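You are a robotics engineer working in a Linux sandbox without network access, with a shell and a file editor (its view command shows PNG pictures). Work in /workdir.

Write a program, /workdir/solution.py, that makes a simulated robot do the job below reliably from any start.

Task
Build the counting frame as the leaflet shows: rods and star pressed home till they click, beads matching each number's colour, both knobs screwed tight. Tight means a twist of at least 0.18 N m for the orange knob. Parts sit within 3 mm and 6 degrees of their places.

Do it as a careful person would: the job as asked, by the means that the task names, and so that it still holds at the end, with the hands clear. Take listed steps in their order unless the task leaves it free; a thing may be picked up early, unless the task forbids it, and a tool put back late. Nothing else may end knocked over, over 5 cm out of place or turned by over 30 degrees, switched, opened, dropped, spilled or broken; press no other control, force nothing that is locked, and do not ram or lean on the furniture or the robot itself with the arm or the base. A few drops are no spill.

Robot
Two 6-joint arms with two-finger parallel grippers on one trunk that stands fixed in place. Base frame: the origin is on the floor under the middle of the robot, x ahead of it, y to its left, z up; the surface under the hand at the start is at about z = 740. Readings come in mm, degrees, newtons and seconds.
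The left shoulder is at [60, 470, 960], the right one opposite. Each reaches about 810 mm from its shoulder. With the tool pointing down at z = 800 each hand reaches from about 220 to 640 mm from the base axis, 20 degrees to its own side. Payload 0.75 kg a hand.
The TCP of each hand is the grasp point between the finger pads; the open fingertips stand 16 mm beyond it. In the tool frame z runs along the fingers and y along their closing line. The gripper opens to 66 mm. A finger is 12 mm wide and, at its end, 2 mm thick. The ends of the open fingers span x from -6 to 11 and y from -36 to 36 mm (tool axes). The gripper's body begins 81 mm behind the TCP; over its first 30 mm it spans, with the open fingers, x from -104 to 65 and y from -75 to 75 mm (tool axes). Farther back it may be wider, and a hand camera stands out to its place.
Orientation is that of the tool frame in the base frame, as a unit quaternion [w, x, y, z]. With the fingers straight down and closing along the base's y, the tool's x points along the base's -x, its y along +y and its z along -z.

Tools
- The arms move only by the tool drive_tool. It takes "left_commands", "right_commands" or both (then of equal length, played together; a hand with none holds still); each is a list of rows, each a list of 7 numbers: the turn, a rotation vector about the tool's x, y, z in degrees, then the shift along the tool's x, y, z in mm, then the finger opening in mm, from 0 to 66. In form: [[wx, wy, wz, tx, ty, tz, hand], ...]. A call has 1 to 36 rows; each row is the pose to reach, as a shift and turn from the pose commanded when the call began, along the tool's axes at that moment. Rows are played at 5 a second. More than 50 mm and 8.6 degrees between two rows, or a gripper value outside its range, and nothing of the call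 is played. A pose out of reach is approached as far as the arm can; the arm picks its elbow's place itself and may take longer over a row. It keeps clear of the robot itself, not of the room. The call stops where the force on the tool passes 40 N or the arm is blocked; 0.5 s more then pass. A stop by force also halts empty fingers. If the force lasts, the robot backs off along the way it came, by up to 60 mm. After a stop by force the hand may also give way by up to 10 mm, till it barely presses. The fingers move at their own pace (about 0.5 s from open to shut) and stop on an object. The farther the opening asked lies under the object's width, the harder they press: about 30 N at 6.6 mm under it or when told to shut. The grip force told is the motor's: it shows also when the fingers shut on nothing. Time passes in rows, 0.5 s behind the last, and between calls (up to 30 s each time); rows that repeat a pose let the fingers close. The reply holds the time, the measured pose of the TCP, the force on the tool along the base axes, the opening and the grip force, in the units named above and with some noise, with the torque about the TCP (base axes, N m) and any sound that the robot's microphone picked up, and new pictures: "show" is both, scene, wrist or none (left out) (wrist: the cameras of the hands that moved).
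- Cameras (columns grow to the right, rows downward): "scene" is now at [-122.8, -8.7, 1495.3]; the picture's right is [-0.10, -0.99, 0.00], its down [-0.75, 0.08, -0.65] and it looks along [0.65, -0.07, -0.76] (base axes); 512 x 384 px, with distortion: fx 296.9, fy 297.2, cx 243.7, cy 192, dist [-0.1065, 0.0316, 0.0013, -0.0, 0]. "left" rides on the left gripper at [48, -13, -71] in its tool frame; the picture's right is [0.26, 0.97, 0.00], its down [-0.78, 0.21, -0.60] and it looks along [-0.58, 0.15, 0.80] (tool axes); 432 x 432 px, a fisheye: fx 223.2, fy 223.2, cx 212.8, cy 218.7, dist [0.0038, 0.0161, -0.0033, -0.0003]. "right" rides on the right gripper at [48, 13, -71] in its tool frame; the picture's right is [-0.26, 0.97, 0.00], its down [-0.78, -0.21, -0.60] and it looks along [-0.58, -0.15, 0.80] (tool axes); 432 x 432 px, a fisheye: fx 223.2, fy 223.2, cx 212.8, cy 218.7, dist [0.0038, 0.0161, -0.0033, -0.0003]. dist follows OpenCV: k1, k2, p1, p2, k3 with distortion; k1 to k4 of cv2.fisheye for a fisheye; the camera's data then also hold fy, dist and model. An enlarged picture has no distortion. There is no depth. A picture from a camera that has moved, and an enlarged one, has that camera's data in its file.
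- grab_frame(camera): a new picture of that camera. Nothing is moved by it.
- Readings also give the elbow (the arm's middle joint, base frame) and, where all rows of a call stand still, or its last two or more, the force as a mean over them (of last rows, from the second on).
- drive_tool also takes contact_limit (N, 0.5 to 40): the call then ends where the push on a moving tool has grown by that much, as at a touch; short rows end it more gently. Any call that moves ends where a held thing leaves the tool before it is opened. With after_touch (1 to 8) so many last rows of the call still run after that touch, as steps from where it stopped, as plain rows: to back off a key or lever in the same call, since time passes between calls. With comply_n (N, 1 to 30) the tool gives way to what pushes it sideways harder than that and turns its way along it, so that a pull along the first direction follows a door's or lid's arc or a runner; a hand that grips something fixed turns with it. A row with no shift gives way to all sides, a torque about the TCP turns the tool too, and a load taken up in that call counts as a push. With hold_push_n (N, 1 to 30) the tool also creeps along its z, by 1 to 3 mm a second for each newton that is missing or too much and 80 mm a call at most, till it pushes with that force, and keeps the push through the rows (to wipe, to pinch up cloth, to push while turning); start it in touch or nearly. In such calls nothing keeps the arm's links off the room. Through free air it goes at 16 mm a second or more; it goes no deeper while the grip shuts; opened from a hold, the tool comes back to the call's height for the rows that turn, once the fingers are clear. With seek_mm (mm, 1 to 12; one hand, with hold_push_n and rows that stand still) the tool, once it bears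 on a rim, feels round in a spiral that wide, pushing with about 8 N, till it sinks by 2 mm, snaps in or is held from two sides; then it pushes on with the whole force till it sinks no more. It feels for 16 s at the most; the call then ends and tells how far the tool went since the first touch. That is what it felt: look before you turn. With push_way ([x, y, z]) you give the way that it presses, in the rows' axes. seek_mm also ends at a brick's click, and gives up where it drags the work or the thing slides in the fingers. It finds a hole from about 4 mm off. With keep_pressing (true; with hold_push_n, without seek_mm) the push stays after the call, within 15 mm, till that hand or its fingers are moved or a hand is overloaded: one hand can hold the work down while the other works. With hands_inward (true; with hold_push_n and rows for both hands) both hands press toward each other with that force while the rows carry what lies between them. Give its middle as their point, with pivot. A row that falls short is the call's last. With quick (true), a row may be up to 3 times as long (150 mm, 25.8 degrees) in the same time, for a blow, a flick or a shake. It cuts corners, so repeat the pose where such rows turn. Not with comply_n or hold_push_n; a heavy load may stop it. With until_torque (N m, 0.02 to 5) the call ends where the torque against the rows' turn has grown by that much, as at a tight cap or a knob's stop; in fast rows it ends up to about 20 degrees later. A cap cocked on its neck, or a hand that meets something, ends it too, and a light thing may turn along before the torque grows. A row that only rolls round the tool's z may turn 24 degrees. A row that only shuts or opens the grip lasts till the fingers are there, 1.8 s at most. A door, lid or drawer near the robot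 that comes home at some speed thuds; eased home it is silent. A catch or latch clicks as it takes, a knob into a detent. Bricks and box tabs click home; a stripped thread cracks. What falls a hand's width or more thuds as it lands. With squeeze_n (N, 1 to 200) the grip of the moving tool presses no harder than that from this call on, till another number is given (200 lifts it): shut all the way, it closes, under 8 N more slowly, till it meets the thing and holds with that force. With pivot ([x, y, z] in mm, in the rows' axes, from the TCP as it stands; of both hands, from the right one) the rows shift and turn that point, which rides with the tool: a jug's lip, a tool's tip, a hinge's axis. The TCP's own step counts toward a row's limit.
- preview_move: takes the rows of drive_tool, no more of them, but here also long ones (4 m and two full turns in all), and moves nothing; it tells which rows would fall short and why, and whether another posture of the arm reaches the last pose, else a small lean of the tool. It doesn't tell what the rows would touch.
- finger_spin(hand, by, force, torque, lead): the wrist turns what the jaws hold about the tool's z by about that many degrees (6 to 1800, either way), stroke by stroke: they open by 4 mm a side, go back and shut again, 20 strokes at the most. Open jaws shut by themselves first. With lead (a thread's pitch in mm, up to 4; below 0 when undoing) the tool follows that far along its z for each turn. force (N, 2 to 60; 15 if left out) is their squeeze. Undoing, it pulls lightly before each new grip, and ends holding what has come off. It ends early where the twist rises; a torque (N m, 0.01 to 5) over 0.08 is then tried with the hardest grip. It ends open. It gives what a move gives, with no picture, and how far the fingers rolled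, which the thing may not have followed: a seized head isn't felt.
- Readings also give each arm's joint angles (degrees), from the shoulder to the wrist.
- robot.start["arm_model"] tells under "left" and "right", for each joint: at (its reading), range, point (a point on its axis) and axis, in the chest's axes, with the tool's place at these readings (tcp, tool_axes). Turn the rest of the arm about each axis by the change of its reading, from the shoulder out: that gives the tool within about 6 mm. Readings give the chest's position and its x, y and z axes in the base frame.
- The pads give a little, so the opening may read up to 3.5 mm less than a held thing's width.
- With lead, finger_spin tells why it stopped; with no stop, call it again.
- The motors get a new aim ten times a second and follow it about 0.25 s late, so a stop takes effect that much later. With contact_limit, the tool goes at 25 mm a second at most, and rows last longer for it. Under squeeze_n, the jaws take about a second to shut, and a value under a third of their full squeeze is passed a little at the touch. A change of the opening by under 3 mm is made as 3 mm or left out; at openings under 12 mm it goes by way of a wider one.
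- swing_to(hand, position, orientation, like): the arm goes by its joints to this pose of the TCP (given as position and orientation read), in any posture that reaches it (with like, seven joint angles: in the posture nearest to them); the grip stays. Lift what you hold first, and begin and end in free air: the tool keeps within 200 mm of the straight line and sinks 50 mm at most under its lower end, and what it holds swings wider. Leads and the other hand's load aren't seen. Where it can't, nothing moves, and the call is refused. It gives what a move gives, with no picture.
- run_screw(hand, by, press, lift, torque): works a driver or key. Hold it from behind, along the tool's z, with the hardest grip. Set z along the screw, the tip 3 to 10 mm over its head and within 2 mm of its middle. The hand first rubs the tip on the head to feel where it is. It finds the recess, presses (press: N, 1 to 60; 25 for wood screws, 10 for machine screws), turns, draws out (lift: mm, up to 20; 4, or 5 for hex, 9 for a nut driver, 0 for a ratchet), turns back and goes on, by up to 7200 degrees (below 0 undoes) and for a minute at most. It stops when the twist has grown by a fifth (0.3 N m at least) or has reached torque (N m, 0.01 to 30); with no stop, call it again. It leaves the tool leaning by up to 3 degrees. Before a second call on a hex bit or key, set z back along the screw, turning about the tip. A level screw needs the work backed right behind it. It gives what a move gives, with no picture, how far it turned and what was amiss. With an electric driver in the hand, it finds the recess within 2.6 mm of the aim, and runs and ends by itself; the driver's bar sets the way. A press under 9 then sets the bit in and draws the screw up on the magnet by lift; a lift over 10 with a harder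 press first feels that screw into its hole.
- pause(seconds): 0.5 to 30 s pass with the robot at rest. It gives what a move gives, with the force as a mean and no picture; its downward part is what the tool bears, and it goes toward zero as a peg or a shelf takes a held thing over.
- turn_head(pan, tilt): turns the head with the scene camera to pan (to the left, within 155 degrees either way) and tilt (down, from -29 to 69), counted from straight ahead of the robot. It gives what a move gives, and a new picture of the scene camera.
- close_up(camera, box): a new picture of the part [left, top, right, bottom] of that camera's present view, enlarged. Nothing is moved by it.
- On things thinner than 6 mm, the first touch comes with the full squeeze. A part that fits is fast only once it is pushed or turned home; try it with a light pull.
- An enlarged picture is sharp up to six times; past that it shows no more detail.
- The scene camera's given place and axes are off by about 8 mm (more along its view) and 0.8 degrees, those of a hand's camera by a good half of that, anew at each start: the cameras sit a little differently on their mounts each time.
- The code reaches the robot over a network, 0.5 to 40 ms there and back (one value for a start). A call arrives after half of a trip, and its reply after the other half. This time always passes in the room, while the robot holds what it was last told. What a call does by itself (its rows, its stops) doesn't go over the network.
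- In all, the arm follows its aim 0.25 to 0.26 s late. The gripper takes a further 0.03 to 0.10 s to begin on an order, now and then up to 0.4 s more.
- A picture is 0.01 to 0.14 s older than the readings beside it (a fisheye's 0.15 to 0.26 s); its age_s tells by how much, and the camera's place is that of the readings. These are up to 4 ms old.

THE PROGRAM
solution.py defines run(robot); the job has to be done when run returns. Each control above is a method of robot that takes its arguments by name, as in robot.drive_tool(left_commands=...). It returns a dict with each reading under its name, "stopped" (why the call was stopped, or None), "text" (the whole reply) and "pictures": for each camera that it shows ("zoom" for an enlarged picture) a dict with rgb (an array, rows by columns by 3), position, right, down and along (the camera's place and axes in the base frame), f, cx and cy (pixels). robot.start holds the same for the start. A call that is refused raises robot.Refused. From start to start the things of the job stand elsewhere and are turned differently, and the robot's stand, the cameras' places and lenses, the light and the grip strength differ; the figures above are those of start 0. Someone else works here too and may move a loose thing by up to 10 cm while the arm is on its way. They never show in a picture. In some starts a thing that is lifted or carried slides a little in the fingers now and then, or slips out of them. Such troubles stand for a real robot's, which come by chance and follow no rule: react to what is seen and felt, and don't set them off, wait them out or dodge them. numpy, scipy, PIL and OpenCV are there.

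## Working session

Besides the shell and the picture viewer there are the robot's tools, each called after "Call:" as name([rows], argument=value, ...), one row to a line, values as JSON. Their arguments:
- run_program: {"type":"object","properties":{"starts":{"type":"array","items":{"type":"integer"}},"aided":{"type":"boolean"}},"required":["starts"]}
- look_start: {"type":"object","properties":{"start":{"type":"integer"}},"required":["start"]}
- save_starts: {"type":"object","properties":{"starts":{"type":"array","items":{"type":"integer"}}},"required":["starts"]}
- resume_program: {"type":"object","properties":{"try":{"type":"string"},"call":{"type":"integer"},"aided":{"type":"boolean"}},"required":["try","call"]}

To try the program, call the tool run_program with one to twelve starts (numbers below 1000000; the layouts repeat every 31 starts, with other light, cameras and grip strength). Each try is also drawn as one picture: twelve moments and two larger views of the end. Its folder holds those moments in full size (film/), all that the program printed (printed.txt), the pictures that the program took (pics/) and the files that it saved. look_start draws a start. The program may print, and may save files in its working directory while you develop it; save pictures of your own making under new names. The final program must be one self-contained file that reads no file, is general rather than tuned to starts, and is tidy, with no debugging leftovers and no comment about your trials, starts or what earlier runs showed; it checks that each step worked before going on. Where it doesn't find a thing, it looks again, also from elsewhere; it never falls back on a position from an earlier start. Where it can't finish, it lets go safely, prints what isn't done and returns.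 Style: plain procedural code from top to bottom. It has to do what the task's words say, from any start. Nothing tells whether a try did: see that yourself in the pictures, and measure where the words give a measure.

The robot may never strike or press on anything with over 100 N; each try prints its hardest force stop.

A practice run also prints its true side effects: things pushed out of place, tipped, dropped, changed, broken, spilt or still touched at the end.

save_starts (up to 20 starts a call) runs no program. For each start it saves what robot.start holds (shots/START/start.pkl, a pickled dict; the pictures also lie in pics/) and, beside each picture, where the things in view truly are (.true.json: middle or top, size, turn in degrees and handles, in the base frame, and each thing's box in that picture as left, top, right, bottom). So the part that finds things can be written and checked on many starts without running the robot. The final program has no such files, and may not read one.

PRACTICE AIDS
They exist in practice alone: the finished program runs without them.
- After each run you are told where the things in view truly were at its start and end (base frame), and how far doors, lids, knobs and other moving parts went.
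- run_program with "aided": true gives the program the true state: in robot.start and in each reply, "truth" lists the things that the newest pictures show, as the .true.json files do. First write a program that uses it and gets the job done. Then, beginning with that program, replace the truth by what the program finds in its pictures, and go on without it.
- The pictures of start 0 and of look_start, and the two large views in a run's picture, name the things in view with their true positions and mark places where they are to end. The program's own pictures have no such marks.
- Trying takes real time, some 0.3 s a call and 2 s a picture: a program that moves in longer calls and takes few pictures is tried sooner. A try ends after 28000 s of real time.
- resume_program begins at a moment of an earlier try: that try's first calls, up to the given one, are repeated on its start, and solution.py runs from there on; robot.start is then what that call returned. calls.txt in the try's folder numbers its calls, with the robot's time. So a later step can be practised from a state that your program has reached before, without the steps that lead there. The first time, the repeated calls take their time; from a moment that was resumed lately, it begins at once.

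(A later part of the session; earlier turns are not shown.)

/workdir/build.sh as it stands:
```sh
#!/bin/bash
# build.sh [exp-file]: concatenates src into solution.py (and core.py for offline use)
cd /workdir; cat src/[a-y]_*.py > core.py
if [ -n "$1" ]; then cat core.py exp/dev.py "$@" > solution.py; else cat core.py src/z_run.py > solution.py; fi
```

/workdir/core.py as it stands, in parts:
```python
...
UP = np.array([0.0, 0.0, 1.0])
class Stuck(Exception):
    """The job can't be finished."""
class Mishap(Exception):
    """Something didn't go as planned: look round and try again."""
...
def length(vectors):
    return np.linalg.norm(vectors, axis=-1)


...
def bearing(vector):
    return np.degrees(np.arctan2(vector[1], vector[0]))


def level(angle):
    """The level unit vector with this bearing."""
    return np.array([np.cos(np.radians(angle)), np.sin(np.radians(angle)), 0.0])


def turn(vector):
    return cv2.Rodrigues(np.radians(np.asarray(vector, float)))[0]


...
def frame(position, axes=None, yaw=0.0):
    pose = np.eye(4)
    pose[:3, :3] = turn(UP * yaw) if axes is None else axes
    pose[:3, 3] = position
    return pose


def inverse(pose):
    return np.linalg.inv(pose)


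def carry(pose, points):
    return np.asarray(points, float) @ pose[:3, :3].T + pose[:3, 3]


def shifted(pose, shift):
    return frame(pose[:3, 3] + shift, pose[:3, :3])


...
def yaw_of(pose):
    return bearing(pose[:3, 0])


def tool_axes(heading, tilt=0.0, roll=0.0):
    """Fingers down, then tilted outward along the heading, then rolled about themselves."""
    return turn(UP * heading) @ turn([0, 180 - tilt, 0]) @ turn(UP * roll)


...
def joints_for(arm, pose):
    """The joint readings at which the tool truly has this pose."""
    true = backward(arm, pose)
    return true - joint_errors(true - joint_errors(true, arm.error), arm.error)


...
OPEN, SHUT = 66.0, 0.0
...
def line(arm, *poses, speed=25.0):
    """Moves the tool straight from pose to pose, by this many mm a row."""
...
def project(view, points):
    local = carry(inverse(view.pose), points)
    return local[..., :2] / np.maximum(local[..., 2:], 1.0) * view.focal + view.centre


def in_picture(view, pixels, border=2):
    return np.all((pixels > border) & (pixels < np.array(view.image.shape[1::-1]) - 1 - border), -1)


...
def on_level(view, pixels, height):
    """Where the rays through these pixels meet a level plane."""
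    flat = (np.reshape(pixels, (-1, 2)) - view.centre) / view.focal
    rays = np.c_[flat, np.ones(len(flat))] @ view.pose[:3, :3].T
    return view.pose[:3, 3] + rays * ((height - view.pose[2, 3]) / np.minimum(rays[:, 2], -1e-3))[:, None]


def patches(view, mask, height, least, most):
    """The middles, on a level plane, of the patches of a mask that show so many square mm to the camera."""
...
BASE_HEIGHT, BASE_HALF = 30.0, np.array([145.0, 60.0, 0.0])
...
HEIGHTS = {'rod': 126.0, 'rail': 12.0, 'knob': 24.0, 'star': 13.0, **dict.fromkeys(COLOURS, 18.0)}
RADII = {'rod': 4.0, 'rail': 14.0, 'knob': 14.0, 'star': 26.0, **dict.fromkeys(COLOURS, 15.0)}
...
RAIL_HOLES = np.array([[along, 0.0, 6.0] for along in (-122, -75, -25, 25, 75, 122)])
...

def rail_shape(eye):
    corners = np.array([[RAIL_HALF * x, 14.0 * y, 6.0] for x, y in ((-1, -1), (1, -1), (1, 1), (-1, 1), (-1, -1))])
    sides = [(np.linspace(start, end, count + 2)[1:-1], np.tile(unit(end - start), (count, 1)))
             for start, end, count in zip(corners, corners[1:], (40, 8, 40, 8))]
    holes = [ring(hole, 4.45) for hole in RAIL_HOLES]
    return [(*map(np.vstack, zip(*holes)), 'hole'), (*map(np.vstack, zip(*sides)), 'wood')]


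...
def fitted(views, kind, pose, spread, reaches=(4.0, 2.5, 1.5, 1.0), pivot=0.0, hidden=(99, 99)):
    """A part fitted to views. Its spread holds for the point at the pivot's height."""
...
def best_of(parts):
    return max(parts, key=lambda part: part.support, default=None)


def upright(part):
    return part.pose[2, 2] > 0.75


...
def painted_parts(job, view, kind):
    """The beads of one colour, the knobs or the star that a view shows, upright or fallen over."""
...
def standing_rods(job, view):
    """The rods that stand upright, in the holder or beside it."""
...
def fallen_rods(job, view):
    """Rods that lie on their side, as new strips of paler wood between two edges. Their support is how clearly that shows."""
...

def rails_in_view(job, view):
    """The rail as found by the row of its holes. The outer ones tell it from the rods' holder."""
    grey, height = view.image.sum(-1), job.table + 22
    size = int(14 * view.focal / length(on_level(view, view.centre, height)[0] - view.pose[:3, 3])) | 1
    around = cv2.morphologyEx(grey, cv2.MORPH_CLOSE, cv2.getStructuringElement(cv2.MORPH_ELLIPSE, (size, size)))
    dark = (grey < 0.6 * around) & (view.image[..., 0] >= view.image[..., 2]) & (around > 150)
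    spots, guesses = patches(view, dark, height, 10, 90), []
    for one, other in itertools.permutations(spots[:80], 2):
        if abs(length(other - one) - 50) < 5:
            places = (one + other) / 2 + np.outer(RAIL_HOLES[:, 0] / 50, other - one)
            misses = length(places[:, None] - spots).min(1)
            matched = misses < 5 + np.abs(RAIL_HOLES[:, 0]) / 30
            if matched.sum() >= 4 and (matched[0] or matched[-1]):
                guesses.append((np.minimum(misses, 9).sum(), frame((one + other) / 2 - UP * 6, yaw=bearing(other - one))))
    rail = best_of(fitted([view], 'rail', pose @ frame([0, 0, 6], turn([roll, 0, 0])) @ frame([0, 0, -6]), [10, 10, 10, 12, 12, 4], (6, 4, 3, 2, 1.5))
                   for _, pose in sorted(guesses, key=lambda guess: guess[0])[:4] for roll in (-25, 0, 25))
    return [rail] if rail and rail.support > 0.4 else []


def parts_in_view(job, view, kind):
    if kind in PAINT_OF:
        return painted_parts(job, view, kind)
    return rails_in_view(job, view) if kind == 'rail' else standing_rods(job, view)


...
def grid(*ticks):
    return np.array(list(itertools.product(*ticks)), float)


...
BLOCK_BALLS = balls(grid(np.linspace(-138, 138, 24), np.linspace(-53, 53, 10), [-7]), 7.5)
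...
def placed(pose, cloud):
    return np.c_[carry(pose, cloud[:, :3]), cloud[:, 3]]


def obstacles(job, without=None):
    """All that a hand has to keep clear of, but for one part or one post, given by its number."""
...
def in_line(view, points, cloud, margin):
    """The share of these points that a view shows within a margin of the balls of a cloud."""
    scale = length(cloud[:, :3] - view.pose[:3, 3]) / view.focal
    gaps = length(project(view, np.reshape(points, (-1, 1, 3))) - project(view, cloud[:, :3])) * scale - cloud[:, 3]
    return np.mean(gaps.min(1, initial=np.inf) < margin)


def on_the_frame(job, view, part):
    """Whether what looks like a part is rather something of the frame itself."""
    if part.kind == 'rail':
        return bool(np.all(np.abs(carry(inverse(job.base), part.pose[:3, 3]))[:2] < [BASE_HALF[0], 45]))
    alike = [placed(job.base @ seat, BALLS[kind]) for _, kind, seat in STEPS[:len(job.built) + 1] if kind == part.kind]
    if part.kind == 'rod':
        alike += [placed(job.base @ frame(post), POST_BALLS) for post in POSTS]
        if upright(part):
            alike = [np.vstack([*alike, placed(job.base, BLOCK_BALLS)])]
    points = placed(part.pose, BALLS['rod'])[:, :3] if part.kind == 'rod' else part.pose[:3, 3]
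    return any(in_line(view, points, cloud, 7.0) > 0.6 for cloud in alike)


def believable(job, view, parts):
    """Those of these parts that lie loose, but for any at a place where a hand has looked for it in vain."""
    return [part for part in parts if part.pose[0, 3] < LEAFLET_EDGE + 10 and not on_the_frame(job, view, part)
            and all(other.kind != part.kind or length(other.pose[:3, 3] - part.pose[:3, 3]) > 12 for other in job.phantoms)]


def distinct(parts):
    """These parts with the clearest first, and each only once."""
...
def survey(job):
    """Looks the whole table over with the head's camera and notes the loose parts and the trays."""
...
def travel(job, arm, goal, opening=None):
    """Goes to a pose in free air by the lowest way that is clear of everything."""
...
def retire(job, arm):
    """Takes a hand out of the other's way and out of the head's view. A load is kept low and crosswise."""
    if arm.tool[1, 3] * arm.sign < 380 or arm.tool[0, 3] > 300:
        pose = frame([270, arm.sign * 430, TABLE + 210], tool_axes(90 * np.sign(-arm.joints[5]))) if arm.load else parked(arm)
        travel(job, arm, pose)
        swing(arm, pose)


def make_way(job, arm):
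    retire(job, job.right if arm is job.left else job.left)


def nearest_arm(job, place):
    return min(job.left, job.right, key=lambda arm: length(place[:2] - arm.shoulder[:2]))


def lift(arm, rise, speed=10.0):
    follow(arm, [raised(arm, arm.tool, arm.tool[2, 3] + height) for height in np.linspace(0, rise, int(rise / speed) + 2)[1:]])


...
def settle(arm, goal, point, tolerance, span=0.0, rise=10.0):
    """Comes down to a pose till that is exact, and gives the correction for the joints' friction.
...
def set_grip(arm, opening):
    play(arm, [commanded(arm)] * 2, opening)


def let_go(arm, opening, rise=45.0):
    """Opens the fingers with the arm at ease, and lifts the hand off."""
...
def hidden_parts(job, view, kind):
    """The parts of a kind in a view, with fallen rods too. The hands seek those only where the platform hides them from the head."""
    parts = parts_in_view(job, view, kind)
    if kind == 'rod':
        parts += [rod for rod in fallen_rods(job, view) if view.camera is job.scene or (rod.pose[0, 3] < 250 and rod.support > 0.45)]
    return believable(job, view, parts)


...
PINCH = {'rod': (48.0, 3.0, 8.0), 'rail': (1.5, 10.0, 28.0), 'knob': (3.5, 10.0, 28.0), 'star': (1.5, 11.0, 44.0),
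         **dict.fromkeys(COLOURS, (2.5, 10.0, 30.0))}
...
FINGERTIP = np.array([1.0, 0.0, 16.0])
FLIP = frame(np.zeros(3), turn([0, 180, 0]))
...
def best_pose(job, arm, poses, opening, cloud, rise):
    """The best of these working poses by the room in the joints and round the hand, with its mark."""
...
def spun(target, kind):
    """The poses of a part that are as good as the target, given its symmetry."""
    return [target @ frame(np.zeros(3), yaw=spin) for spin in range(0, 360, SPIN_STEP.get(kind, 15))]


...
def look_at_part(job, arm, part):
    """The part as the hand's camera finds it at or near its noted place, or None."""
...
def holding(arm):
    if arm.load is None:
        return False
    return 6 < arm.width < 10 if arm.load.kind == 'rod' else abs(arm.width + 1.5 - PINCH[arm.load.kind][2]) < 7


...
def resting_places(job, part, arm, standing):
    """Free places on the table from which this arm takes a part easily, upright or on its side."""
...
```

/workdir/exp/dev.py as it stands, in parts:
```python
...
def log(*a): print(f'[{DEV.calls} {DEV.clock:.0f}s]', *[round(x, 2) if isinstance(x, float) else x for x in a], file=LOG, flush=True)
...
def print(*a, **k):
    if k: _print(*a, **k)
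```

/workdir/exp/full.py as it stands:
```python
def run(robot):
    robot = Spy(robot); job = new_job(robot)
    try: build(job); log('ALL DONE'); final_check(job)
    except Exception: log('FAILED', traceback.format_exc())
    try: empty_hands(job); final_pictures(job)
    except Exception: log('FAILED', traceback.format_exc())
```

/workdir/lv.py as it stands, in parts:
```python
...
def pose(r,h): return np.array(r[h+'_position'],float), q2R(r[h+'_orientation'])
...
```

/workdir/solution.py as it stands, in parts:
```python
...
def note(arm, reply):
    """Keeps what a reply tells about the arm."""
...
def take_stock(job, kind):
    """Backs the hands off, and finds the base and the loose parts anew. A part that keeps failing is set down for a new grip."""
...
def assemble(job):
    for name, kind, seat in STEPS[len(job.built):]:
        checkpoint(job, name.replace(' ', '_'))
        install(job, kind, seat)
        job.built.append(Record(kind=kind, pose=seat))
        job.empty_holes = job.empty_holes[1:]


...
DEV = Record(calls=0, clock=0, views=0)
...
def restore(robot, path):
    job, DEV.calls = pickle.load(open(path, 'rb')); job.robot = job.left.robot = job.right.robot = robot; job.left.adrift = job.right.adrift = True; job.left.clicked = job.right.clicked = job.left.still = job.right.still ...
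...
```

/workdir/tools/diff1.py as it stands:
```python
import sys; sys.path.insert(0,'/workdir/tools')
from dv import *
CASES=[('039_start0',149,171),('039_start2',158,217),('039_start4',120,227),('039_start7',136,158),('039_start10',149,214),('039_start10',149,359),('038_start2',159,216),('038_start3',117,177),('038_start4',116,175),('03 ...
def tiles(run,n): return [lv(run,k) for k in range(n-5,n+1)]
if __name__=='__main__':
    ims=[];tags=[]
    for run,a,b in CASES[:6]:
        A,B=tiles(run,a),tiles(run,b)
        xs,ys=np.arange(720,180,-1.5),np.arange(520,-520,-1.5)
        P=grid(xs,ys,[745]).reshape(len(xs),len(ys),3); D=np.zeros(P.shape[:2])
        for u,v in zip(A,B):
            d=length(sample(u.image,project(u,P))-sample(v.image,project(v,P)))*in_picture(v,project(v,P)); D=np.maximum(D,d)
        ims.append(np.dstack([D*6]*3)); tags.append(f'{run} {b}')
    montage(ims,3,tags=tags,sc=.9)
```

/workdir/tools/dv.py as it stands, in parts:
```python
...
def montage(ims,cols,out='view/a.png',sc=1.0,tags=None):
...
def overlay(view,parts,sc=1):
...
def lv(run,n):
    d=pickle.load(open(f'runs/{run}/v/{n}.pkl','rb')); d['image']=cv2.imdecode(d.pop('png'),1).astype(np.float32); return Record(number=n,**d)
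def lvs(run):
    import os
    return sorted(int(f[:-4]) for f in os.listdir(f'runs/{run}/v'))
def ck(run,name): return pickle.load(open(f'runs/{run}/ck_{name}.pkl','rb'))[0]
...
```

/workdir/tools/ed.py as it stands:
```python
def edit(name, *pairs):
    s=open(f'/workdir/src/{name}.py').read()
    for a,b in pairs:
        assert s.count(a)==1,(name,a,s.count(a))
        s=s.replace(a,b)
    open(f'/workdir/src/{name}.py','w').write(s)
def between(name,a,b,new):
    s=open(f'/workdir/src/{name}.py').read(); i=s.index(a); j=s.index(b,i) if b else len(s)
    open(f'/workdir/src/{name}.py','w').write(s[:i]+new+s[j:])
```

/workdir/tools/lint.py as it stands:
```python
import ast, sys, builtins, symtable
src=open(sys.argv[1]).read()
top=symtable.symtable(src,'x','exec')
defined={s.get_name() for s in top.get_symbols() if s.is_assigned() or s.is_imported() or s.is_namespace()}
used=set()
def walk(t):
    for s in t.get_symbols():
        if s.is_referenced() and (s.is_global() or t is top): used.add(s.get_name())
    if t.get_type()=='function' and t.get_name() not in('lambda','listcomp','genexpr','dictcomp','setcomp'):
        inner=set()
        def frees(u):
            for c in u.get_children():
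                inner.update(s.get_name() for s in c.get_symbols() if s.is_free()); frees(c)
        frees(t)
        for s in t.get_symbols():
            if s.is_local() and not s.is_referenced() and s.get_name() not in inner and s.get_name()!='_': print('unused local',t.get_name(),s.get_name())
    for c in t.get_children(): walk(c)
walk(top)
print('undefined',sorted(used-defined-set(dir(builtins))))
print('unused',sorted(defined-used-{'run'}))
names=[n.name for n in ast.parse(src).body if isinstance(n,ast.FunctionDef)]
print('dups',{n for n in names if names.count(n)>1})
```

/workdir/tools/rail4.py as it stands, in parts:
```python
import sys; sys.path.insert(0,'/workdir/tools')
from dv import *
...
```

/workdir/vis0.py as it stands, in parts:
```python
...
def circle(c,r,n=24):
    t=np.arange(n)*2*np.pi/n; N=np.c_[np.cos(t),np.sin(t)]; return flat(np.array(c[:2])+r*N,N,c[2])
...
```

```bash
cd /workdir && rm -rf src_041 && cp -r src src_041 && cat tools/ed.py && cat > /tmp/e1.py <<'E'
import sys; sys.path.insert(0,'/workdir/tools')
from ed import *
edit('f_parts',
('''def rail_shape(eye):
    corners''','''def rail_shape(eye):
    """The rim and the holes of the face that is turned to the eye."""
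    corners'''),
('''    return [(*map(np.vstack, zip(*holes)), 'hole'), (*map(np.vstack, zip(*sides)), 'wood')]''',
'''    over = [1, *np.sign(eye[[2, 2]])]
    return [(*(np.vstack(rows) * over for rows in zip(*outline)), edge) for outline, edge in ((holes, 'hole'), (sides, 'wood'))]'''))
between('f_parts','def rails_in_view','@@END','''def dark_spots(job, view):
    """What may be holes in wood that lies on the table."""
    grey, height = view.image.sum(-1), job.table + 20
    size = int(14 * view.focal / length(on_level(view, view.centre, height)[0] - view.pose[:3, 3])) | 1
    around = cv2.morphologyEx(grey, cv2.MORPH_CLOSE, cv2.getStructuringElement(cv2.MORPH_ELLIPSE, (size, size)))
    return patches(view, (grey < 0.66 * around) & (view.image[..., 0] >= view.image[..., 2]) & (around > 150), height, 6, 90)[:80]


def rails_in_views(job, views):
    """The rail as found by the row of its holes, which is longer than that of the rods' holder."""
    spots, guesses = np.vstack([dark_spots(job, view) for view in views]), []
    for one, other in spots[np.argwhere(np.triu(np.abs(length(spots[:, None] - spots) - 50) < 5))]:
        misses = length(((one + other) / 2 + np.outer(RAIL_HOLES[:, 0] / 50, other - one))[:, None] - spots).min(1)
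        matched = RAIL_HOLES[misses < 5 + np.abs(RAIL_HOLES[:, 0]) / 30, 0]
        if len(matched) >= 4 and np.ptp(matched) > 180:
            guesses.append(Record(pose=frame((one + other) / 2, yaw=bearing(other - one)), support=54 - np.minimum(misses, 9).sum(), count=1))
    rails = [fitted([view for view in views if in_picture(view, project(view, carry(guess.pose, RAIL_HOLES))).any()], 'rail',
                    guess.pose @ frame(np.zeros(3), turn([roll, 0, 0])) @ frame(-6 * UP), [10, 10, 10, 12, 12, 4], (6, 4, 3, 2, 1.5))
             for guess in distinct(guesses)[:3] for roll in (0, -25, 25, -50, 50, -85, 85)]
    return [rail for rail in rails if rail.support > 0.5 and rail.count > 40]
''')
E
cat tools/ed.py | head -30
```

```text
def edit(name, *pairs):
    s=open(f'/workdir/src/{name}.py').read()
    for a,b in pairs:
        assert s.count(a)==1,(name,a,s.count(a))
        s=s.replace(a,b)
    open(f'/workdir/src/{name}.py','w').write(s)
def between(name,a,b,new):
    s=open(f'/workdir/src/{name}.py').read(); i=s.index(a); j=s.index(b,i) if b else len(s)
    open(f'/workdir/src/{name}.py','w').write(s[:i]+new+s[j:])
def edit(name, *pairs):
    s=open(f'/workdir/src/{name}.py').read()
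    for a,b in pairs:
        assert s.count(a)==1,(name,a,s.count(a))
        s=s.replace(a,b)
    open(f'/workdir/src/{name}.py','w').write(s)
def between(name,a,b,new):
    s=open(f'/workdir/src/{name}.py').read(); i=s.index(a); j=s.index(b,i) if b else len(s)
    open(f'/workdir/src/{name}.py','w').write(s[:i]+new+s[j:])
```

```bash
cd /workdir && sed -i "s/'@@END'/None/" /tmp/e1.py && cat >> /tmp/e1.py <<'E'
edit('g_survey',
('''        return bool(np.all(np.abs(carry(inverse(job.base), part.pose[:3, 3]))[:2] < [BASE_HALF[0], 45]))''',
'''        return bool(job.empty_holes) and np.all(np.abs(carry(inverse(job.base), part.pose[:3, 3]))[:2] < [BASE_HALF[0], 45])'''),
('''def head_views(job):''','''def loose_parts(job, views, kind):
    """The loose parts of a kind that these views of one camera show, but for fallen rods."""
    if kind == 'rail':
        return believable(job, views[0], rails_in_views(job, views))
    return [part for view in views for part in believable(job, view, standing_rods(job, view) if kind == 'rod' else painted_parts(job, view, kind))]


def head_views(job):'''),
('''        job.loose += distinct([part for view in views if count for part in believable(job, view, parts_in_view(job, view, kind))])[:count]''',
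'''        job.loose += distinct(loose_parts(job, views, kind))[:count] if count else []'''))
between('h_search','def hidden_parts','def search','''def hidden_parts(job, views, kind):
    """The loose parts of a kind with fallen rods too. The hands seek those only where the platform hides them from the head."""
    fallen = [rod for view in views if kind == 'rod' for rod in believable(job, view, fallen_rods(job, view))
              if view.camera is job.scene or (rod.pose[0, 3] < 250 and rod.support > 0.45)]
    return distinct(loose_parts(job, views, kind) + fallen)


''')
edit('h_search',("distinct([part for view in views for part in hidden_parts(job, view, kind)])","hidden_parts(job, views, kind)"))
edit('j_pick',
('''abs(along) / 20 + back / 2)
                for spin in (0, 180) for along in (0, -50, 50) for back in (0, 4.5)]''','''(along / 20) ** 2 + back / 2)
                for spin in (0, 180) for along in (0, -20, 20, -50, 50) for back in (0, 4.5)]'''),
('''    if arm.load is None:
        return False
    return 6 < arm.width < 10 if arm.load.kind == 'rod' else abs(arm.width + 1.5 - PINCH[arm.load.kind][2]) < 7''',
'''    return arm.load is not None and abs(arm.width + 1.3 - arm.load.width) < (2.3 if arm.load.kind in ('rod', 'rail') else 7)'''),
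("0]), tries=0)","0]), width=PINCH[kind][2], tries=0)"))
between('j_pick','def on_edge','def fetch','''def rolled(part):
    return part.kind == 'rail' and abs(part.pose[2, 1]) > 0.5


def on_edge(pose):
    """The pose of a rolled rail once it is tipped up onto its edge."""
    facing, underside = level(bearing(pose[:3, 2])), -6 * np.sign(pose[2, 2])
    foot = carry(pose, [0, -RADII['rail'] * np.sign(pose[2, 1]), underside])
    return frame(foot - underside * facing + RADII['rail'] * UP, np.c_[np.cross(UP, facing), UP, facing])


def lay_flat(job, rail):
    """Pinches a rolled rail by its upper edge, and lets it tip onto its underside in a free place.
    With nothing to lean on, it is upside down and rests on its peg."""
    arm, cloud = nearest_arm(job, rail.pose[:3, 3]), obstacles(job, rail)
    rim = carry(rail.pose, grid(range(-130, 131, 5), [RADII['rail'] * np.sign(rail.pose[2, 1])], [-6]))
    if rail.pose[2, 2] > 0 and np.min(length(rim[:, None] - cloud[:, :3]) - cloud[:, 3]) > 6:
        rail.pose = rail.pose @ FLIP
    edge = on_edge(rail.pose)
    holds = [frame(edge[:3, 3] + along * edge[:3, 0] + 6 * UP, tool_axes(yaw_of(edge) + spin, tilt)) @ frame(-FINGERTIP)
             for along in (0, -20, 20) for spin in (0, 180) for tilt in (0, 20)]
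    hold = inverse(edge) @ best_pose(job, arm, holds, 58.0, cloud, 45)[1]
    log('LAY FLAT', rail.pose[:3, 3], rail.pose[:3, 2], joints_for(arm, edge @ hold))
    make_way(job, arm)
    travel(job, arm, shifted(edge @ hold, UP * 45), 58.0)
    seen = look_at_part(job, arm, rail)
    if seen is None:
        job.phantoms.append(rail)
        raise Mishap('the rail is not where it was')
    settle(arm, on_edge(seen.pose) @ hold, FINGERTIP, 1.8, rise=35.0)
    set_grip(arm, SHUT)
    log('edge grip', arm.width)
    arm.load = Record(kind='rail', grip=inverse(hold), width=HEIGHTS['rail'], tries=2)
    if holding(arm):
        lift(arm, 42.0)
        job.loose = [part for part in job.loose if part is not rail]
        places = sorted(resting_places(job, rail, arm, True), key=lambda place: length(place[:2, 3] - arm.tool[:2, 3]))
        tipped = [goal @ frame(9 * UP, turn([45, 0, 0])) @ hold for place in places[:6] for goal in spun(place, 'rail')]
        pose = best_pose(job, arm, tipped, 24.0, cloud, 35)[1]
        log('tipped', None if pose is None else joints_for(arm, pose))
        if pose is None:
            raise Stuck('there is no room to lay the rail flat')
        travel(job, arm, shifted(pose, UP * 35))
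        line(arm, pose, speed=5.0)
    let_go(arm, max(arm.width + 12, 24.0), 0.0)
    line(arm, arm.tool @ frame(-25 * UP), speed=5.0)
    lift(arm, 30.0)
    retire(job, arm)
    survey(job)


''')
edit('j_pick',("if kind == 'rail' and not upright(parts[0]):","if rolled(parts[0]):"))
edit('m_job',("if part.kind == 'rail' and not upright(part):","if rolled(part):"))
E
python3 /tmp/e1.py && grep -n "parts_in_view\|Record(kind='post'\|\.load = \|load=" src/*.py | cut -c1-170; ./build.sh exp/full.py; cat > tools/rail5.py <<'E'
import sys,time,glob,re; sys.path.insert(0,'/workdir/tools')
from diff1 import *
import core; core.log=lambda *a:None
ims=[]
cases=[('041_start0',503,'the_top_rail')]
for d in sorted(glob.glob('runs/041_start*')+glob.glob('runs/037_start*')):
    ns=[int(m) for m in re.findall(r'\[(\d+) \d+s\] survey',open(d+'/log.txt').read())]
    cases+=[(d[5:],ns[0],None),(d[5:],ns[-1],'rod_1')] if d[5:8]=='041' else [(d[5:],ns[0],None)]
for run,n,c in cases:
    job=ck(run,c or 'rod_1'); V=tiles(run,n); job.phantoms=[]
    if c is None: job.base=V[0].base
    for v in V: v.camera=job.scene
    t=time.time(); R=distinct(loose_parts(job,V,'rail'))
    print(run,n,round(time.time()-t,1),[(p.pose[:3,3].round().tolist(),round(yaw_of(p.pose)),round(np.degrees(np.arcsin(p.pose[2,1]))),round(p.support,2),p.count) for p in R])
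    if n==503: ims=[overlay(V[i],R) for i in (0,1,3,5)]
montage(ims,4)
E
python3 tools/rail5.py 2>&1 | sed 's/np.float64//g'
```

```text
src/b_motion.py:27:                 balance=None, command=tool, adrift=False, opening=OPEN, load=None, clicked=False)
src/h_hand.py:11:def hand_boxes(opening, load=None):
src/h_hand.py:137:    arm.load = None
src/h_search.py:25:            arm.load = None
src/j_pick.py:175:    arm.load = Record(kind=kind, grip=shifted(grip, [0, (inverse(pose) @ seen.pose - grip)[1, 3], 0]), width=PINCH[kind][2], tries=0)
src/j_pick.py:268:    arm.load = Record(kind='rail', grip=inverse(hold), width=HEIGHTS['rail'], tries=2)
041_start0 503 1.6 []
Traceback (most recent call last):
  File "/workdir/tools/rail5.py", line 10, in <module>
    job=ck(run,c or 'rod_1'); V=tiles(run,n); job.phantoms=[]
                                ~~~~~^^^^^^^
  File "/workdir/tools/diff1.py", line 4, in tiles
    def tiles(run,n): return [lv(run,k) for k in range(n-5,n+1)]
                              ~~^^^^^^^
  File "/workdir/tools/dv.py", line 39, in lv
    d=pickle.load(open(f'runs/{run}/v/{n}.pkl','rb')); d['image']=cv2.imdecode(d.pop('png'),1).astype(np.float32); return Record(number=n,**d)
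                  ~~~~^^^^^^^^^^^^^^^^^^^^^^^^^^^^^^
FileNotFoundError: [Errno 2] No such file or directory: 'runs/037_start1/v/45.pkl'
```

```bash
cd /workdir && cat > tools/rail6.py <<'E'
import sys,time,glob,re; sys.path.insert(0,'/workdir/tools')
from diff1 import *
import core; core.log=lambda *a:None
run='041_start0'; job=ck(run,'the_top_rail'); V=tiles(run,503); ims=[]
for v in V: v.camera=job.scene
for v in V:
    S=dark_spots(job,v); print(v.number,len(S),S[(S[:,0]>330)&(S[:,0]<540)&(S[:,1]<0)&(S[:,1]>-280)][:,:2].round().tolist())
v=V[0]; grey=v.image.sum(-1); around=cv2.morphologyEx(grey, cv2.MORPH_CLOSE, cv2.getStructuringElement(cv2.MORPH_ELLIPSE, (19,19)))
print(np.round(grey/around,2)[253:265,360:375])
montage([v.image[200:384,270:512],np.dstack([grey/around*255]*3)[200:384,270:512]],2,sc=2.5)
E
python3 tools/rail6.py
```

```text
498 23 [[502.0, -50.0], [471.0, -85.0], [438.0, -123.0], [405.0, -160.0], [394.0, -184.0], [359.0, -81.0]]
499 23 [[405.0, -130.0], [405.0, -160.0], [383.0, -149.0], [372.0, -197.0], [342.0, -200.0], [342.0, -232.0]]
500 24 []
501 21 [[471.0, -85.0], [438.0, -123.0], [405.0, -160.0], [383.0, -148.0], [385.0, -145.0], [356.0, -84.0], [351.0, -70.0], [346.0, -98.0], [341.0, -233.0]]
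502 17 []
503 26 [[502.0, -50.0], [471.0, -85.0], [438.0, -123.0], [405.0, -159.0], [387.0, -145.0], [383.0, -149.0], [373.0, -197.0], [359.0, -81.0], [352.0, -70.0], [355.0, -89.0], [348.0, -99.0], [345.0, -24.0], [343.0, -33.0], [336.0, -42.0], [336.0, -14.0]]
[[1.   1.   1.   1.   1.   0.98 0.97 0.94 0.92 0.93 0.94 0.94 0.94 0.95 0.95]
 [1.   1.   1.   1.   1.   1.   1.   0.97 0.95 0.94 0.93 0.92 0.92 0.93 0.93]
 [1.   0.95 0.92 0.95 0.97 0.99 1.   1.   0.97 0.95 0.94 0.91 0.9  0.91 0.9 ]
 [0.94 0.75 0.61 0.64 0.74 0.85 0.94 0.98 0.99 0.98 0.95 0.92 0.9  0.89 0.88]
 [0.95 0.76 0.54 0.44 0.48 0.59 0.72 0.83 0.93 0.97 0.97 0.95 0.93 0.91 0.88]
 [1.   0.93 0.77 0.59 0.48 0.47 0.5  0.58 0.7  0.82 0.93 0.97 0.96 0.94 0.91]
 [1.   1.   0.96 0.85 0.7  0.57 0.48 0.46 0.49 0.59 0.77 0.91 0.96 0.96 0.95]
 [1.   1.   1.   0.98 0.91 0.8  0.69 0.61 0.52 0.5  0.6  0.78 0.94 0.98 0.97]
 [1.   1.   1.   1.   1.   0.98 0.94 0.88 0.77 0.69 0.68 0.78 0.94 1.   1.  ]
 [1.   1.   1.   1.   1.   1.   1.   1.   0.96 0.93 0.9  0.92 0.99 1.   1.  ]
 [1.   1.   1.   1.   1.   1.   1.   1.   1.   1.   0.98 0.98 0.99 1.   1.  ]
 [1.   0.99 0.99 1.   1.   1.   1.   1.   1.   1.   1.   0.98 0.97 0.99 1.  ]]
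```

View /workdir/view/a.png

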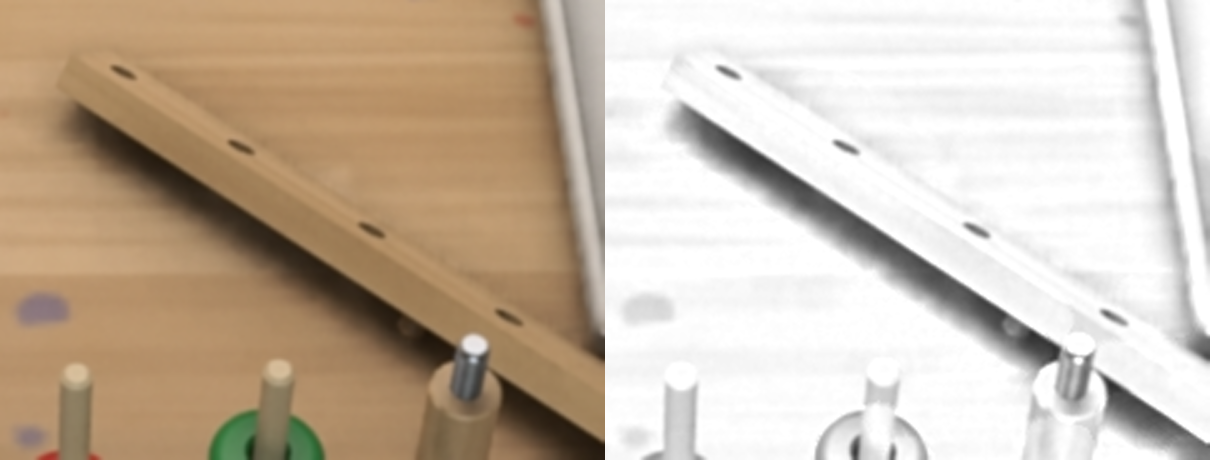

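```bash
cd /workdir && cat > tools/rail6.py <<'E'
import sys,time,glob,re; sys.path.insert(0,'/workdir/tools')
from diff1 import *
import core; core.log=lambda *a:None
run='041_start0'; job=ck(run,'the_top_rail'); V=tiles(run,503); ims=[]
for v in V: v.camera=job.scene
R=[]; f=core.fitted
def spy(*a,**k):
    p=f(*a,**k); R.append(p); print(len(a[0]),p.pose[:3,3].round(),round(yaw_of(p.pose)),round(np.degrees(np.arcsin(p.pose[2,1]))),round(p.support,2),p.count); return p
core.fitted=spy
rails_in_views(job,V)
b=best_of(R)
montage([overlay(V[0],[b],2)[400:768,540:1024],overlay(V[3],[b],2)[50:418,0:484]],2,sc=1.2)
E
python3 tools/rail6.py
```

```text
4 [ 420. -139.  756.] -130 12 0.33 171
4 [ 423. -140.  748.] -131 -41 0.48 251
4 [ 423. -142.  751.] -132 19 0.34 179
4 [ 423. -140.  749.] -131 -41 0.49 253
4 [ 426. -143.  752.] -132 52 0.32 168
4 [ 411. -140.  765.] -129 -80 0.49 250
4 [ 425. -143.  767.] -130 79 0.36 187
4 [ 452. -101.  753.] -131 4 0.27 144
4 [ 451. -101.  755.] -130 -41 0.42 227
4 [ 453. -106.  757.] -133 37 0.27 145
4 [457. -97. 752.] -131 -43 0.4 218
4 [ 452. -107.  756.] -133 37 0.27 145
4 [ 448. -104.  759.] -131 -81 0.39 214
4 [ 460. -106.  765.] -129 81 0.29 159
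4 [ 391. -173.  753.] -134 12 0.3 152
4 [ 387. -175.  754.] -131 -42 0.45 220
4 [ 390. -180.  752.] -131 24 0.27 131
4 [ 383. -177.  757.] -133 -42 0.47 231
4 [ 389. -182.  755.] -129 48 0.3 144
4 [ 382. -179.  758.] -131 -81 0.44 214
4 [ 394. -181.  764.] -130 80 0.33 166
```

View /workdir/view/a.png

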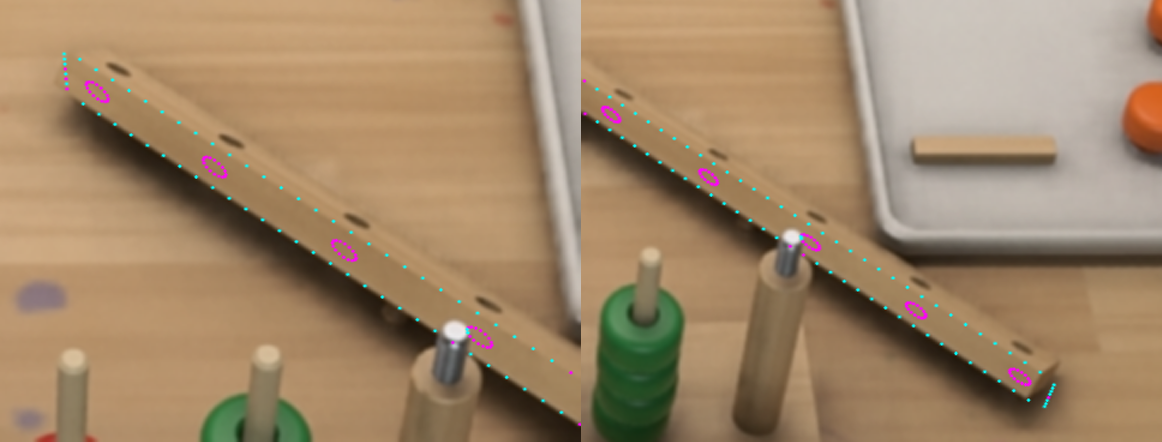

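```bash
cd /workdir && cat > /tmp/e2.py <<'E'
import sys; sys.path.insert(0,'/workdir/tools')
from ed import *
edit('f_parts',
('''    return [rail for rail in rails if rail.support > 0.5 and rail.count > 40]''',
'''    for rail in rails:
        holes = on_level(views[0], project(views[0], carry(rail.pose, RAIL_HOLES)), spots[0, 2])
        rail.support *= np.mean(length(holes[:, None] - spots).min(1) < 3)
    return [rail for rail in rails if rail.support > 0.3 and rail.count > 40]'''))
E
python3 /tmp/e2.py; ./build.sh exp/full.py
cat > tools/rail5.py <<'E'
import sys,time,glob,re; sys.path.insert(0,'/workdir/tools')
from diff1 import *
import core; core.log=lambda *a:None
from multiprocessing import Pool
cases=[('041_start0',503,'the_top_rail')]
for d in sorted(glob.glob('runs/041_start*')+glob.glob('runs/037_start*')):
    ns=[int(m) for m in re.findall(r'\[(\d+) \d+s\] survey',open(d+'/log.txt').read())]
    cases+=[(d[5:],ns[0],None),(d[5:],ns[-1],'rod_1')] if d[5:8]=='041' else [(d[5:],ns[0],None)]
def one(case):
    run,n,c=case
    job=ck(run,c or 'rod_1'); V=[lv(run,k) for k in [k for k in lvs(run) if k<=n][-6:]]; job.phantoms=[]
    if c is None: job.base=V[0].base
    for v in V: v.camera=job.scene
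    t=time.time(); R=distinct(loose_parts(job,V,'rail'))
    return f"{run} {n} {time.time()-t:.1f} "+str([(p.pose[:3,3].round().tolist(),round(yaw_of(p.pose)),round(np.degrees(np.arcsin(p.pose[2,1]))),round(float(p.support),2),p.count) for p in R])
print('\n'.join(Pool(4).map(one,cases)))
E
nproc; python3 tools/rail5.py 2>&1 | sed 's/\.0,/,/g'
```

```text
2
041_start0 503 4.1 [([423, -140, 749.0], -131, -41, 0.49, 253), ([387, -175, 754.0], -131, -42, 0.37, 220)]
037_start1 50 2.6 [([358, -94, 753.0], -83, -40, 0.36, 155)]
037_start10 49 2.2 [([563, -283, 756.0], 180, 0, 1, 284), ([515, -284, 754.0], 179, 1, 0.49, 230), ([614, -289, 755.0], 180, 41, 0.39, 150)]
037_start11 51 1.2 [([538, -224, 758.0], 168, -84, 0.59, 172), ([584, -239, 756.0], 168, -42, 0.43, 135), ([490, -219, 753.0], 167, -41, 0.39, 151)]
037_start2 52 2.3 [([552, -226, 755.0], -178, 0, 0.98, 309), ([602, -225, 754.0], -178, 0, 0.6, 223), ([502, -228, 754.0], -179, 0, 0.49, 233)]
037_start4 49 1.9 [([564, -226, 756.0], -180, -1, 0.99, 284), ([517, -227, 752.0], 0, 0, 0.53, 249), ([615, -226, 754.0], -180, 0, 0.45, 171)]
037_start5 49 2.8 [([489, -124, 760.0], -174, -76, 0.67, 245), ([442, -137, 752.0], -174, -1, 0.62, 301), ([537, -125, 757.0], -173, -3, 0.47, 244)]
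037_start6 49 2.7 [([499, -186, 760.0], 164, -1, 0.37, 353), ([545, -199, 761.0], 164, -2, 0.33, 421)]
037_start9 49 2.3 [([559, -230, 755.0], 180, 0, 1, 286), ([608, -230, 755.0], 179, 0, 0.57, 175), ([509, -230, 755.0], 179, 0, 0.49, 233)]
041_start0 53 3.6 [([521, -166, 755.0], 163, 11, 1, 584), ([535, -169, 739.0], 163, 3, 0.99, 583), ([469, -150, 756.0], -17, -12, 0.49, 430), ([483, -151, 741.0], -17, 9, 0.48, 431), ([567, -180, 759.0], 163, 11, 0.48, 392)]
041_start0 543 3.5 [([424, -141, 746.0], -130, -42, 0.49, 254), ([386, -175, 754.0], 47, 42, 0.31, 228)]
041_start1 55 3.8 [([366, -95, 748.0], 99, 0, 1, 446), ([368, -46, 745.0], 89, -63, 0.71, 341), ([375, -142, 757.0], 101, -65, 0.64, 360)]
041_start1 719 1.4 [([564, -383, 762.0], 180, 8, 0.59, 198), ([618, -386, 757.0], -179, 11, 0.45, 171)]
041_start12 50 2.0 [([566, -330, 756.0], -179, 0, 1, 284), ([519, -331, 754.0], 180, 1, 0.51, 239), ([618, -335, 754.0], -179, 47, 0.5, 152)]
041_start12 159 2.0 [([567, -331, 755.0], -180, 1, 1, 284), ([620, -337, 754.0], -179, 47, 0.51, 154), ([518, -332, 755.0], 179, 0, 0.49, 233)]
041_start13 52 2.7 [([590, -211, 758.0], -21, -9, 1, 407), ([641, -230, 757.0], 159, 6, 0.48, 226), ([550, -193, 749.0], 159, -13, 0.42, 312)]
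041_start13 524 0.1 []
041_start14 52 2.0 [([501, -121, 762.0], -118, 3, 0.78, 495), ([504, -171, 747.0], -106, 75, 0.71, 465), ([485, -165, 757.0], -113, -50, 0.53, 344)]
041_start14 280 3.0 [([502, -120, 761.0], -118, 3, 1, 527), ([505, -171, 747.0], -106, 75, 0.71, 463), ([556, -334, 761.0], 180, 9, 0.56, 192), ([485, -164, 757.0], -113, -50, 0.54, 349)]
041_start15 52 3.6 [([489, -150, 748.0], -2, 2, 1, 599), ([449, -152, 736.0], 178, 8, 0.62, 452), ([525, -149, 764.0], 178, -7, 0.51, 412), ([437, -144, 753.0], 177, -41, 0.31, 292)]
041_start15 148 4.0 [([489, -152, 747.0], 178, -1, 1, 598), ([447, -153, 737.0], 178, 9, 0.63, 454), ([437, -145, 753.0], 177, -41, 0.33, 306)]
041_start18 54 3.7 [([538, -208, 760.0], 179, 0, 1, 452), ([589, -212, 759.0], 179, 28, 0.51, 251), ([494, -200, 760.0], 179, -77, 0.48, 317)]
041_start18 141 3.0 [([540, -207, 759.0], 179, 0, 1, 464), ([495, -208, 754.0], 179, 3, 0.55, 329)]
041_start19 51 2.2 [([558, -239, 756.0], 178, 0, 1, 378), ([573, -247, 741.0], 178, 25, 0.94, 358), ([606, -240, 758.0], 178, -1, 0.46, 218)]
041_start19 132 2.5 [([557, -239, 757.0], 178, 0, 1, 377), ([571, -246, 743.0], 178, 26, 0.94, 355), ([513, -239, 751.0], 178, 2, 0.51, 331)]
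041_start3 52 2.0 [([575, -325, 756.0], -179, 0, 1, 282), ([626, -329, 756.0], -179, 48, 0.49, 148), ([529, -327, 752.0], 0, -1, 0.48, 227)]
041_start3 519 2.2 [([572, -328, 756.0], -180, 1, 1, 284), ([524, -329, 754.0], 0, -1, 0.51, 238), ([623, -333, 756.0], -179, 48, 0.49, 149)]
041_start7 53 1.4 [([570, -345, 756.0], 177, 1, 1, 281), ([526, -345, 750.0], 176, 2, 0.51, 238), ([565, -497, 756.0], 177, 8, 0.38, 129)]
041_start7 135 1.6 [([566, -359, 759.0], 178, 0, 0.99, 278), ([521, -364, 756.0], 178, 48, 0.55, 204), ([620, -368, 755.0], 178, 48, 0.51, 155)]
041_start8 52 2.3 [([561, -402, 753.0], 179, 8, 1, 285), ([507, -402, 760.0], 179, 49, 0.53, 203), ([608, -406, 756.0], 179, 48, 0.51, 156)]
041_start8 150 1.6 [([563, -402, 753.0], 180, 8, 1, 285), ([607, -404, 759.0], 180, 49, 0.51, 155)]
041_start9 49 1.7 [([558, -229, 756.0], 180, 0, 1, 378), ([609, -233, 756.0], 180, 34, 0.51, 211)]
041_start9 135 1.5 [([557, -230, 757.0], 180, 0, 1, 376), ([511, -232, 753.0], 179, 1, 0.51, 329)]
```

```bash
cd /workdir && cat > /tmp/e2.py <<'E'
import sys; sys.path.insert(0,'/workdir/tools')
from ed import *
edit('f_parts',
('''        rail.support *= np.mean(length(holes[:, None] - spots).min(1) < 3)''','''        rail.support *= np.mean(length(holes[:, None] - spots).min(1) < 3) ** 1.5'''),
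("[10, 10, 10, 12, 12, 4]","[10, 10, 4, 12, 12, 4]"))
edit('g_survey',
('''    """Whether what looks like a part is rather something of the frame itself."""
    if part.kind == 'rail':
        return bool(job.empty_holes) and np.all(np.abs(carry(inverse(job.base), part.pose[:3, 3]))[:2] < [BASE_HALF[0], 45])''',
'''    """Whether what looks like a part is rather something of the frame itself, or the rods' holder."""
    if part.kind == 'rail':
        blocks = [job.holder] + [placed(job.base, BLOCK_BALLS)] * bool(job.empty_holes)
        return any(in_line(view, carry(part.pose, RAIL_HOLES), block, 4.0) > 0.45 for block in blocks)'''))
E
python3 /tmp/e2.py; ./build.sh exp/full.py
sed -i "s/V=\[lv(run,k) for k in \[k for k in lvs(run) if k<=n\]\[-6:\]\]/V=[v for v in (lv(run,k) for k in lvs(run) if n-6<k<=n) if v.side=='scene']/; s/for p in R\])/for p in R[:2]])/; s/Pool(4)/Pool(2)/" tools/rail5.py; python3 tools/rail5.py 2>&1 | sed 's/\.0,/,/g'
```

```text
041_start0 503 1.5 [([418, -139, 755.0], -131, -41, 0.48, 249)]
037_start1 50 0.6 []
037_start10 49 0.9 [([564, -284, 755.0], 180, 1, 1, 284), ([613, -288, 756.0], 180, 41, 0.45, 151)]
037_start11 51 0.9 [([533, -231, 757.0], 168, 1, 1, 293), ([487, -222, 755.0], 168, 6, 0.39, 235)]
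037_start2 52 1.1 [([552, -226, 754.0], -178, 0, 0.98, 309), ([602, -228, 755.0], -178, 35, 0.47, 193)]
037_start4 49 0.8 [([564, -226, 755.0], -180, -1, 0.99, 284), ([516, -226, 754.0], 0, 0, 0.43, 247)]
037_start5 49 1.2 [([492, -132, 752.0], -174, -1, 1, 406), ([441, -137, 754.0], -174, -2, 0.56, 299)]
037_start6 49 1.2 [([547, -200, 759.0], 164, -1, 1, 421), ([501, -187, 758.0], 164, 4, 0.42, 365)]
037_start9 49 0.9 [([559, -230, 755.0], 180, 0, 1, 286), ([610, -234, 755.0], 180, 34, 0.47, 159)]
041_start0 53 1.5 [([521, -166, 754.0], 163, 11, 1, 584), ([469, -150, 756.0], -17, -12, 0.4, 430)]
041_start0 543 1.5 [([419, -140, 753.0], -131, -42, 0.49, 254)]
041_start1 55 2.0 [([365, -95, 749.0], 99, 0, 1, 446), ([375, -142, 756.0], 100, -65, 0.58, 359)]
041_start1 719 1.2 []
041_start12 50 1.1 [([567, -330, 755.0], -179, 0, 1, 284), ([617, -335, 755.0], -179, 48, 0.46, 152)]
041_start12 159 1.0 [([568, -332, 755.0], -180, 1, 1, 284), ([619, -336, 755.0], -179, 47, 0.47, 155)]
041_start13 52 1.6 [([592, -212, 756.0], -21, -8, 1, 407), ([643, -229, 755.0], 159, -11, 0.39, 226)]
041_start13 524 0.1 []
041_start14 52 1.7 [([503, -121, 760.0], -117, 3, 0.71, 494), ([500, -170, 752.0], -104, 75, 0.65, 470)]
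041_start14 280 1.7 [([503, -120, 760.0], -117, 3, 1, 527), ([500, -170, 752.0], -104, 75, 0.65, 468)]
041_start15 52 1.9 [([487, -150, 751.0], -2, 2, 1, 599), ([439, -150, 750.0], 178, 17, 0.57, 453)]
041_start15 148 1.8 [([487, -152, 750.0], 178, -2, 1, 597), ([438, -152, 749.0], 178, 17, 0.57, 456)]
041_start18 54 2.0 [([541, -209, 757.0], 179, 1, 1, 451), ([493, -208, 755.0], 179, 2, 0.49, 316)]
041_start18 141 1.8 [([542, -208, 757.0], 179, 1, 1, 465), ([493, -207, 756.0], 179, 1, 0.5, 328)]
041_start19 51 0.9 [([559, -239, 755.0], 178, 0, 1, 378), ([609, -241, 755.0], 178, 1, 0.37, 216)]
041_start19 132 1.1 [([558, -239, 756.0], 178, 0, 1, 377), ([510, -238, 754.0], 177, 1, 0.42, 330)]
041_start3 52 1.1 [([576, -325, 755.0], -179, 0, 1, 282), ([625, -329, 757.0], -179, 48, 0.46, 151)]
041_start3 519 1.1 [([573, -328, 756.0], -180, 1, 1, 284), ([622, -333, 757.0], -179, 48, 0.46, 152)]
041_start7 53 1.1 [([571, -345, 755.0], 177, 1, 1, 281), ([522, -347, 756.0], 177, 45, 0.51, 208)]
041_start7 135 1.1 [([568, -360, 757.0], 178, 0, 0.98, 276), ([521, -364, 756.0], 178, 48, 0.5, 203)]
041_start8 52 0.9 [([560, -402, 754.0], 179, 8, 1, 285), ([510, -404, 756.0], 179, 48, 0.49, 204)]
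041_start8 150 0.8 [([562, -402, 754.0], 180, 8, 1, 285), ([607, -404, 759.0], 180, 49, 0.47, 156)]
041_start9 49 1.3 [([559, -230, 755.0], 180, 0, 1, 378), ([608, -233, 756.0], 180, 35, 0.46, 210)]
041_start9 135 1.1 [([558, -231, 756.0], -180, 0, 1, 376), ([510, -231, 754.0], 179, 1, 0.41, 327)]
```

```bash
cd /workdir && cat > tools/rail6.py <<'E'
import sys,time,glob,re; sys.path.insert(0,'/workdir/tools')
from diff1 import *
import core; core.log=lambda *a:None
run='041_start14'; job=ck(run,'rod_1'); V=tiles(run,52); ims=[]; job.base=V[0].base
for v in V: v.camera=job.scene
R=distinct(loose_parts(job,V,'rail'))[:2]
S=np.vstack([dark_spots(job,v) for v in V]); print([len(dark_spots(job,v)) for v in V])
for i in (0,1):
    im=overlay(V[i],R[1:],1)
    for p in project(V[i],S): cv2.circle(im,tuple(np.round(p).astype(int).clip(-999,999).tolist()),5,(255,0,0),1)
    ims.append(im)
montage(ims,2,sc=1.2)
E
python3 tools/rail6.py
```

```text
[35, 32, 17, 17, 21, 12]
```

View /workdir/view/a.png

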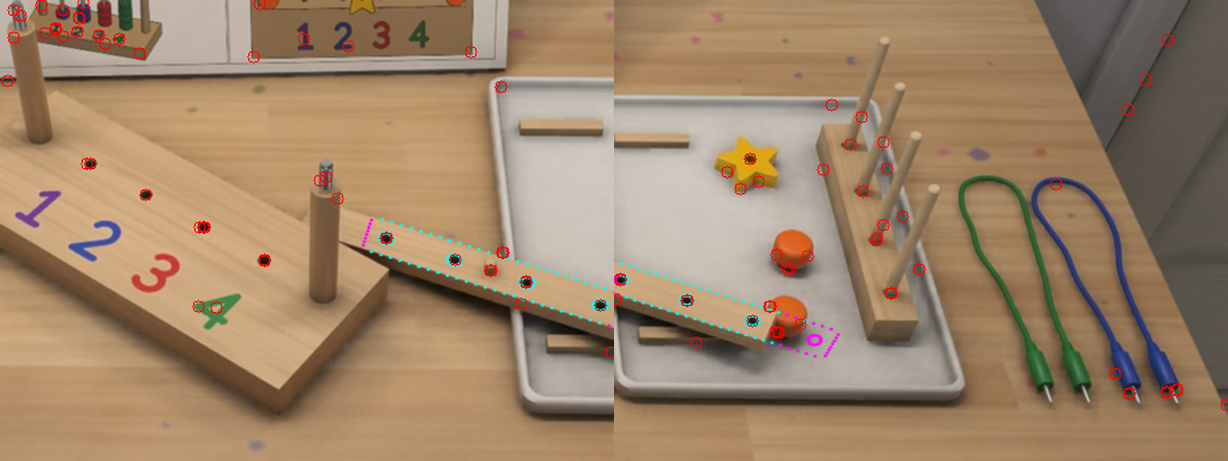

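```bash
cd /workdir && cat > /tmp/e2.py <<'E'
import sys; sys.path.insert(0,'/workdir/tools')
from ed import *
edit('f_parts',
('''< 3) ** 1.5''','''< 3) ** 1.5 * (1 - abs(rail.pose[2, 1]) / 4)'''),("rail.support > 0.3 and","rail.support > 0.25 and"))
E
python3 /tmp/e2.py; cat > exp/r1.py <<'E'
def build(job):
    robot = job.robot
    job.__dict__.update(restore(robot, '/workdir/runs/041_start0/ck_the_top_rail.pkl').__dict__); DEV.calls = 489
    for arm in (job.left, job.right): note(arm, robot.start); arm.opening = arm.width
    take_stock(job, 'rail')
    assemble(job)
def new_job(robot): return Record(robot=robot)
E
./build.sh exp/r1.py exp/full.py; python3 tools/lint.py solution.py | tail -3; grep -n "class Record\|^Record" -A3 src/a_geometry.py
```

```text
undefined []
unused ['_', 'balls_of', 'star_point', 'stroke_outline', 'time']
dups {'look', 'build', 'fitted', 'new_job'}
```

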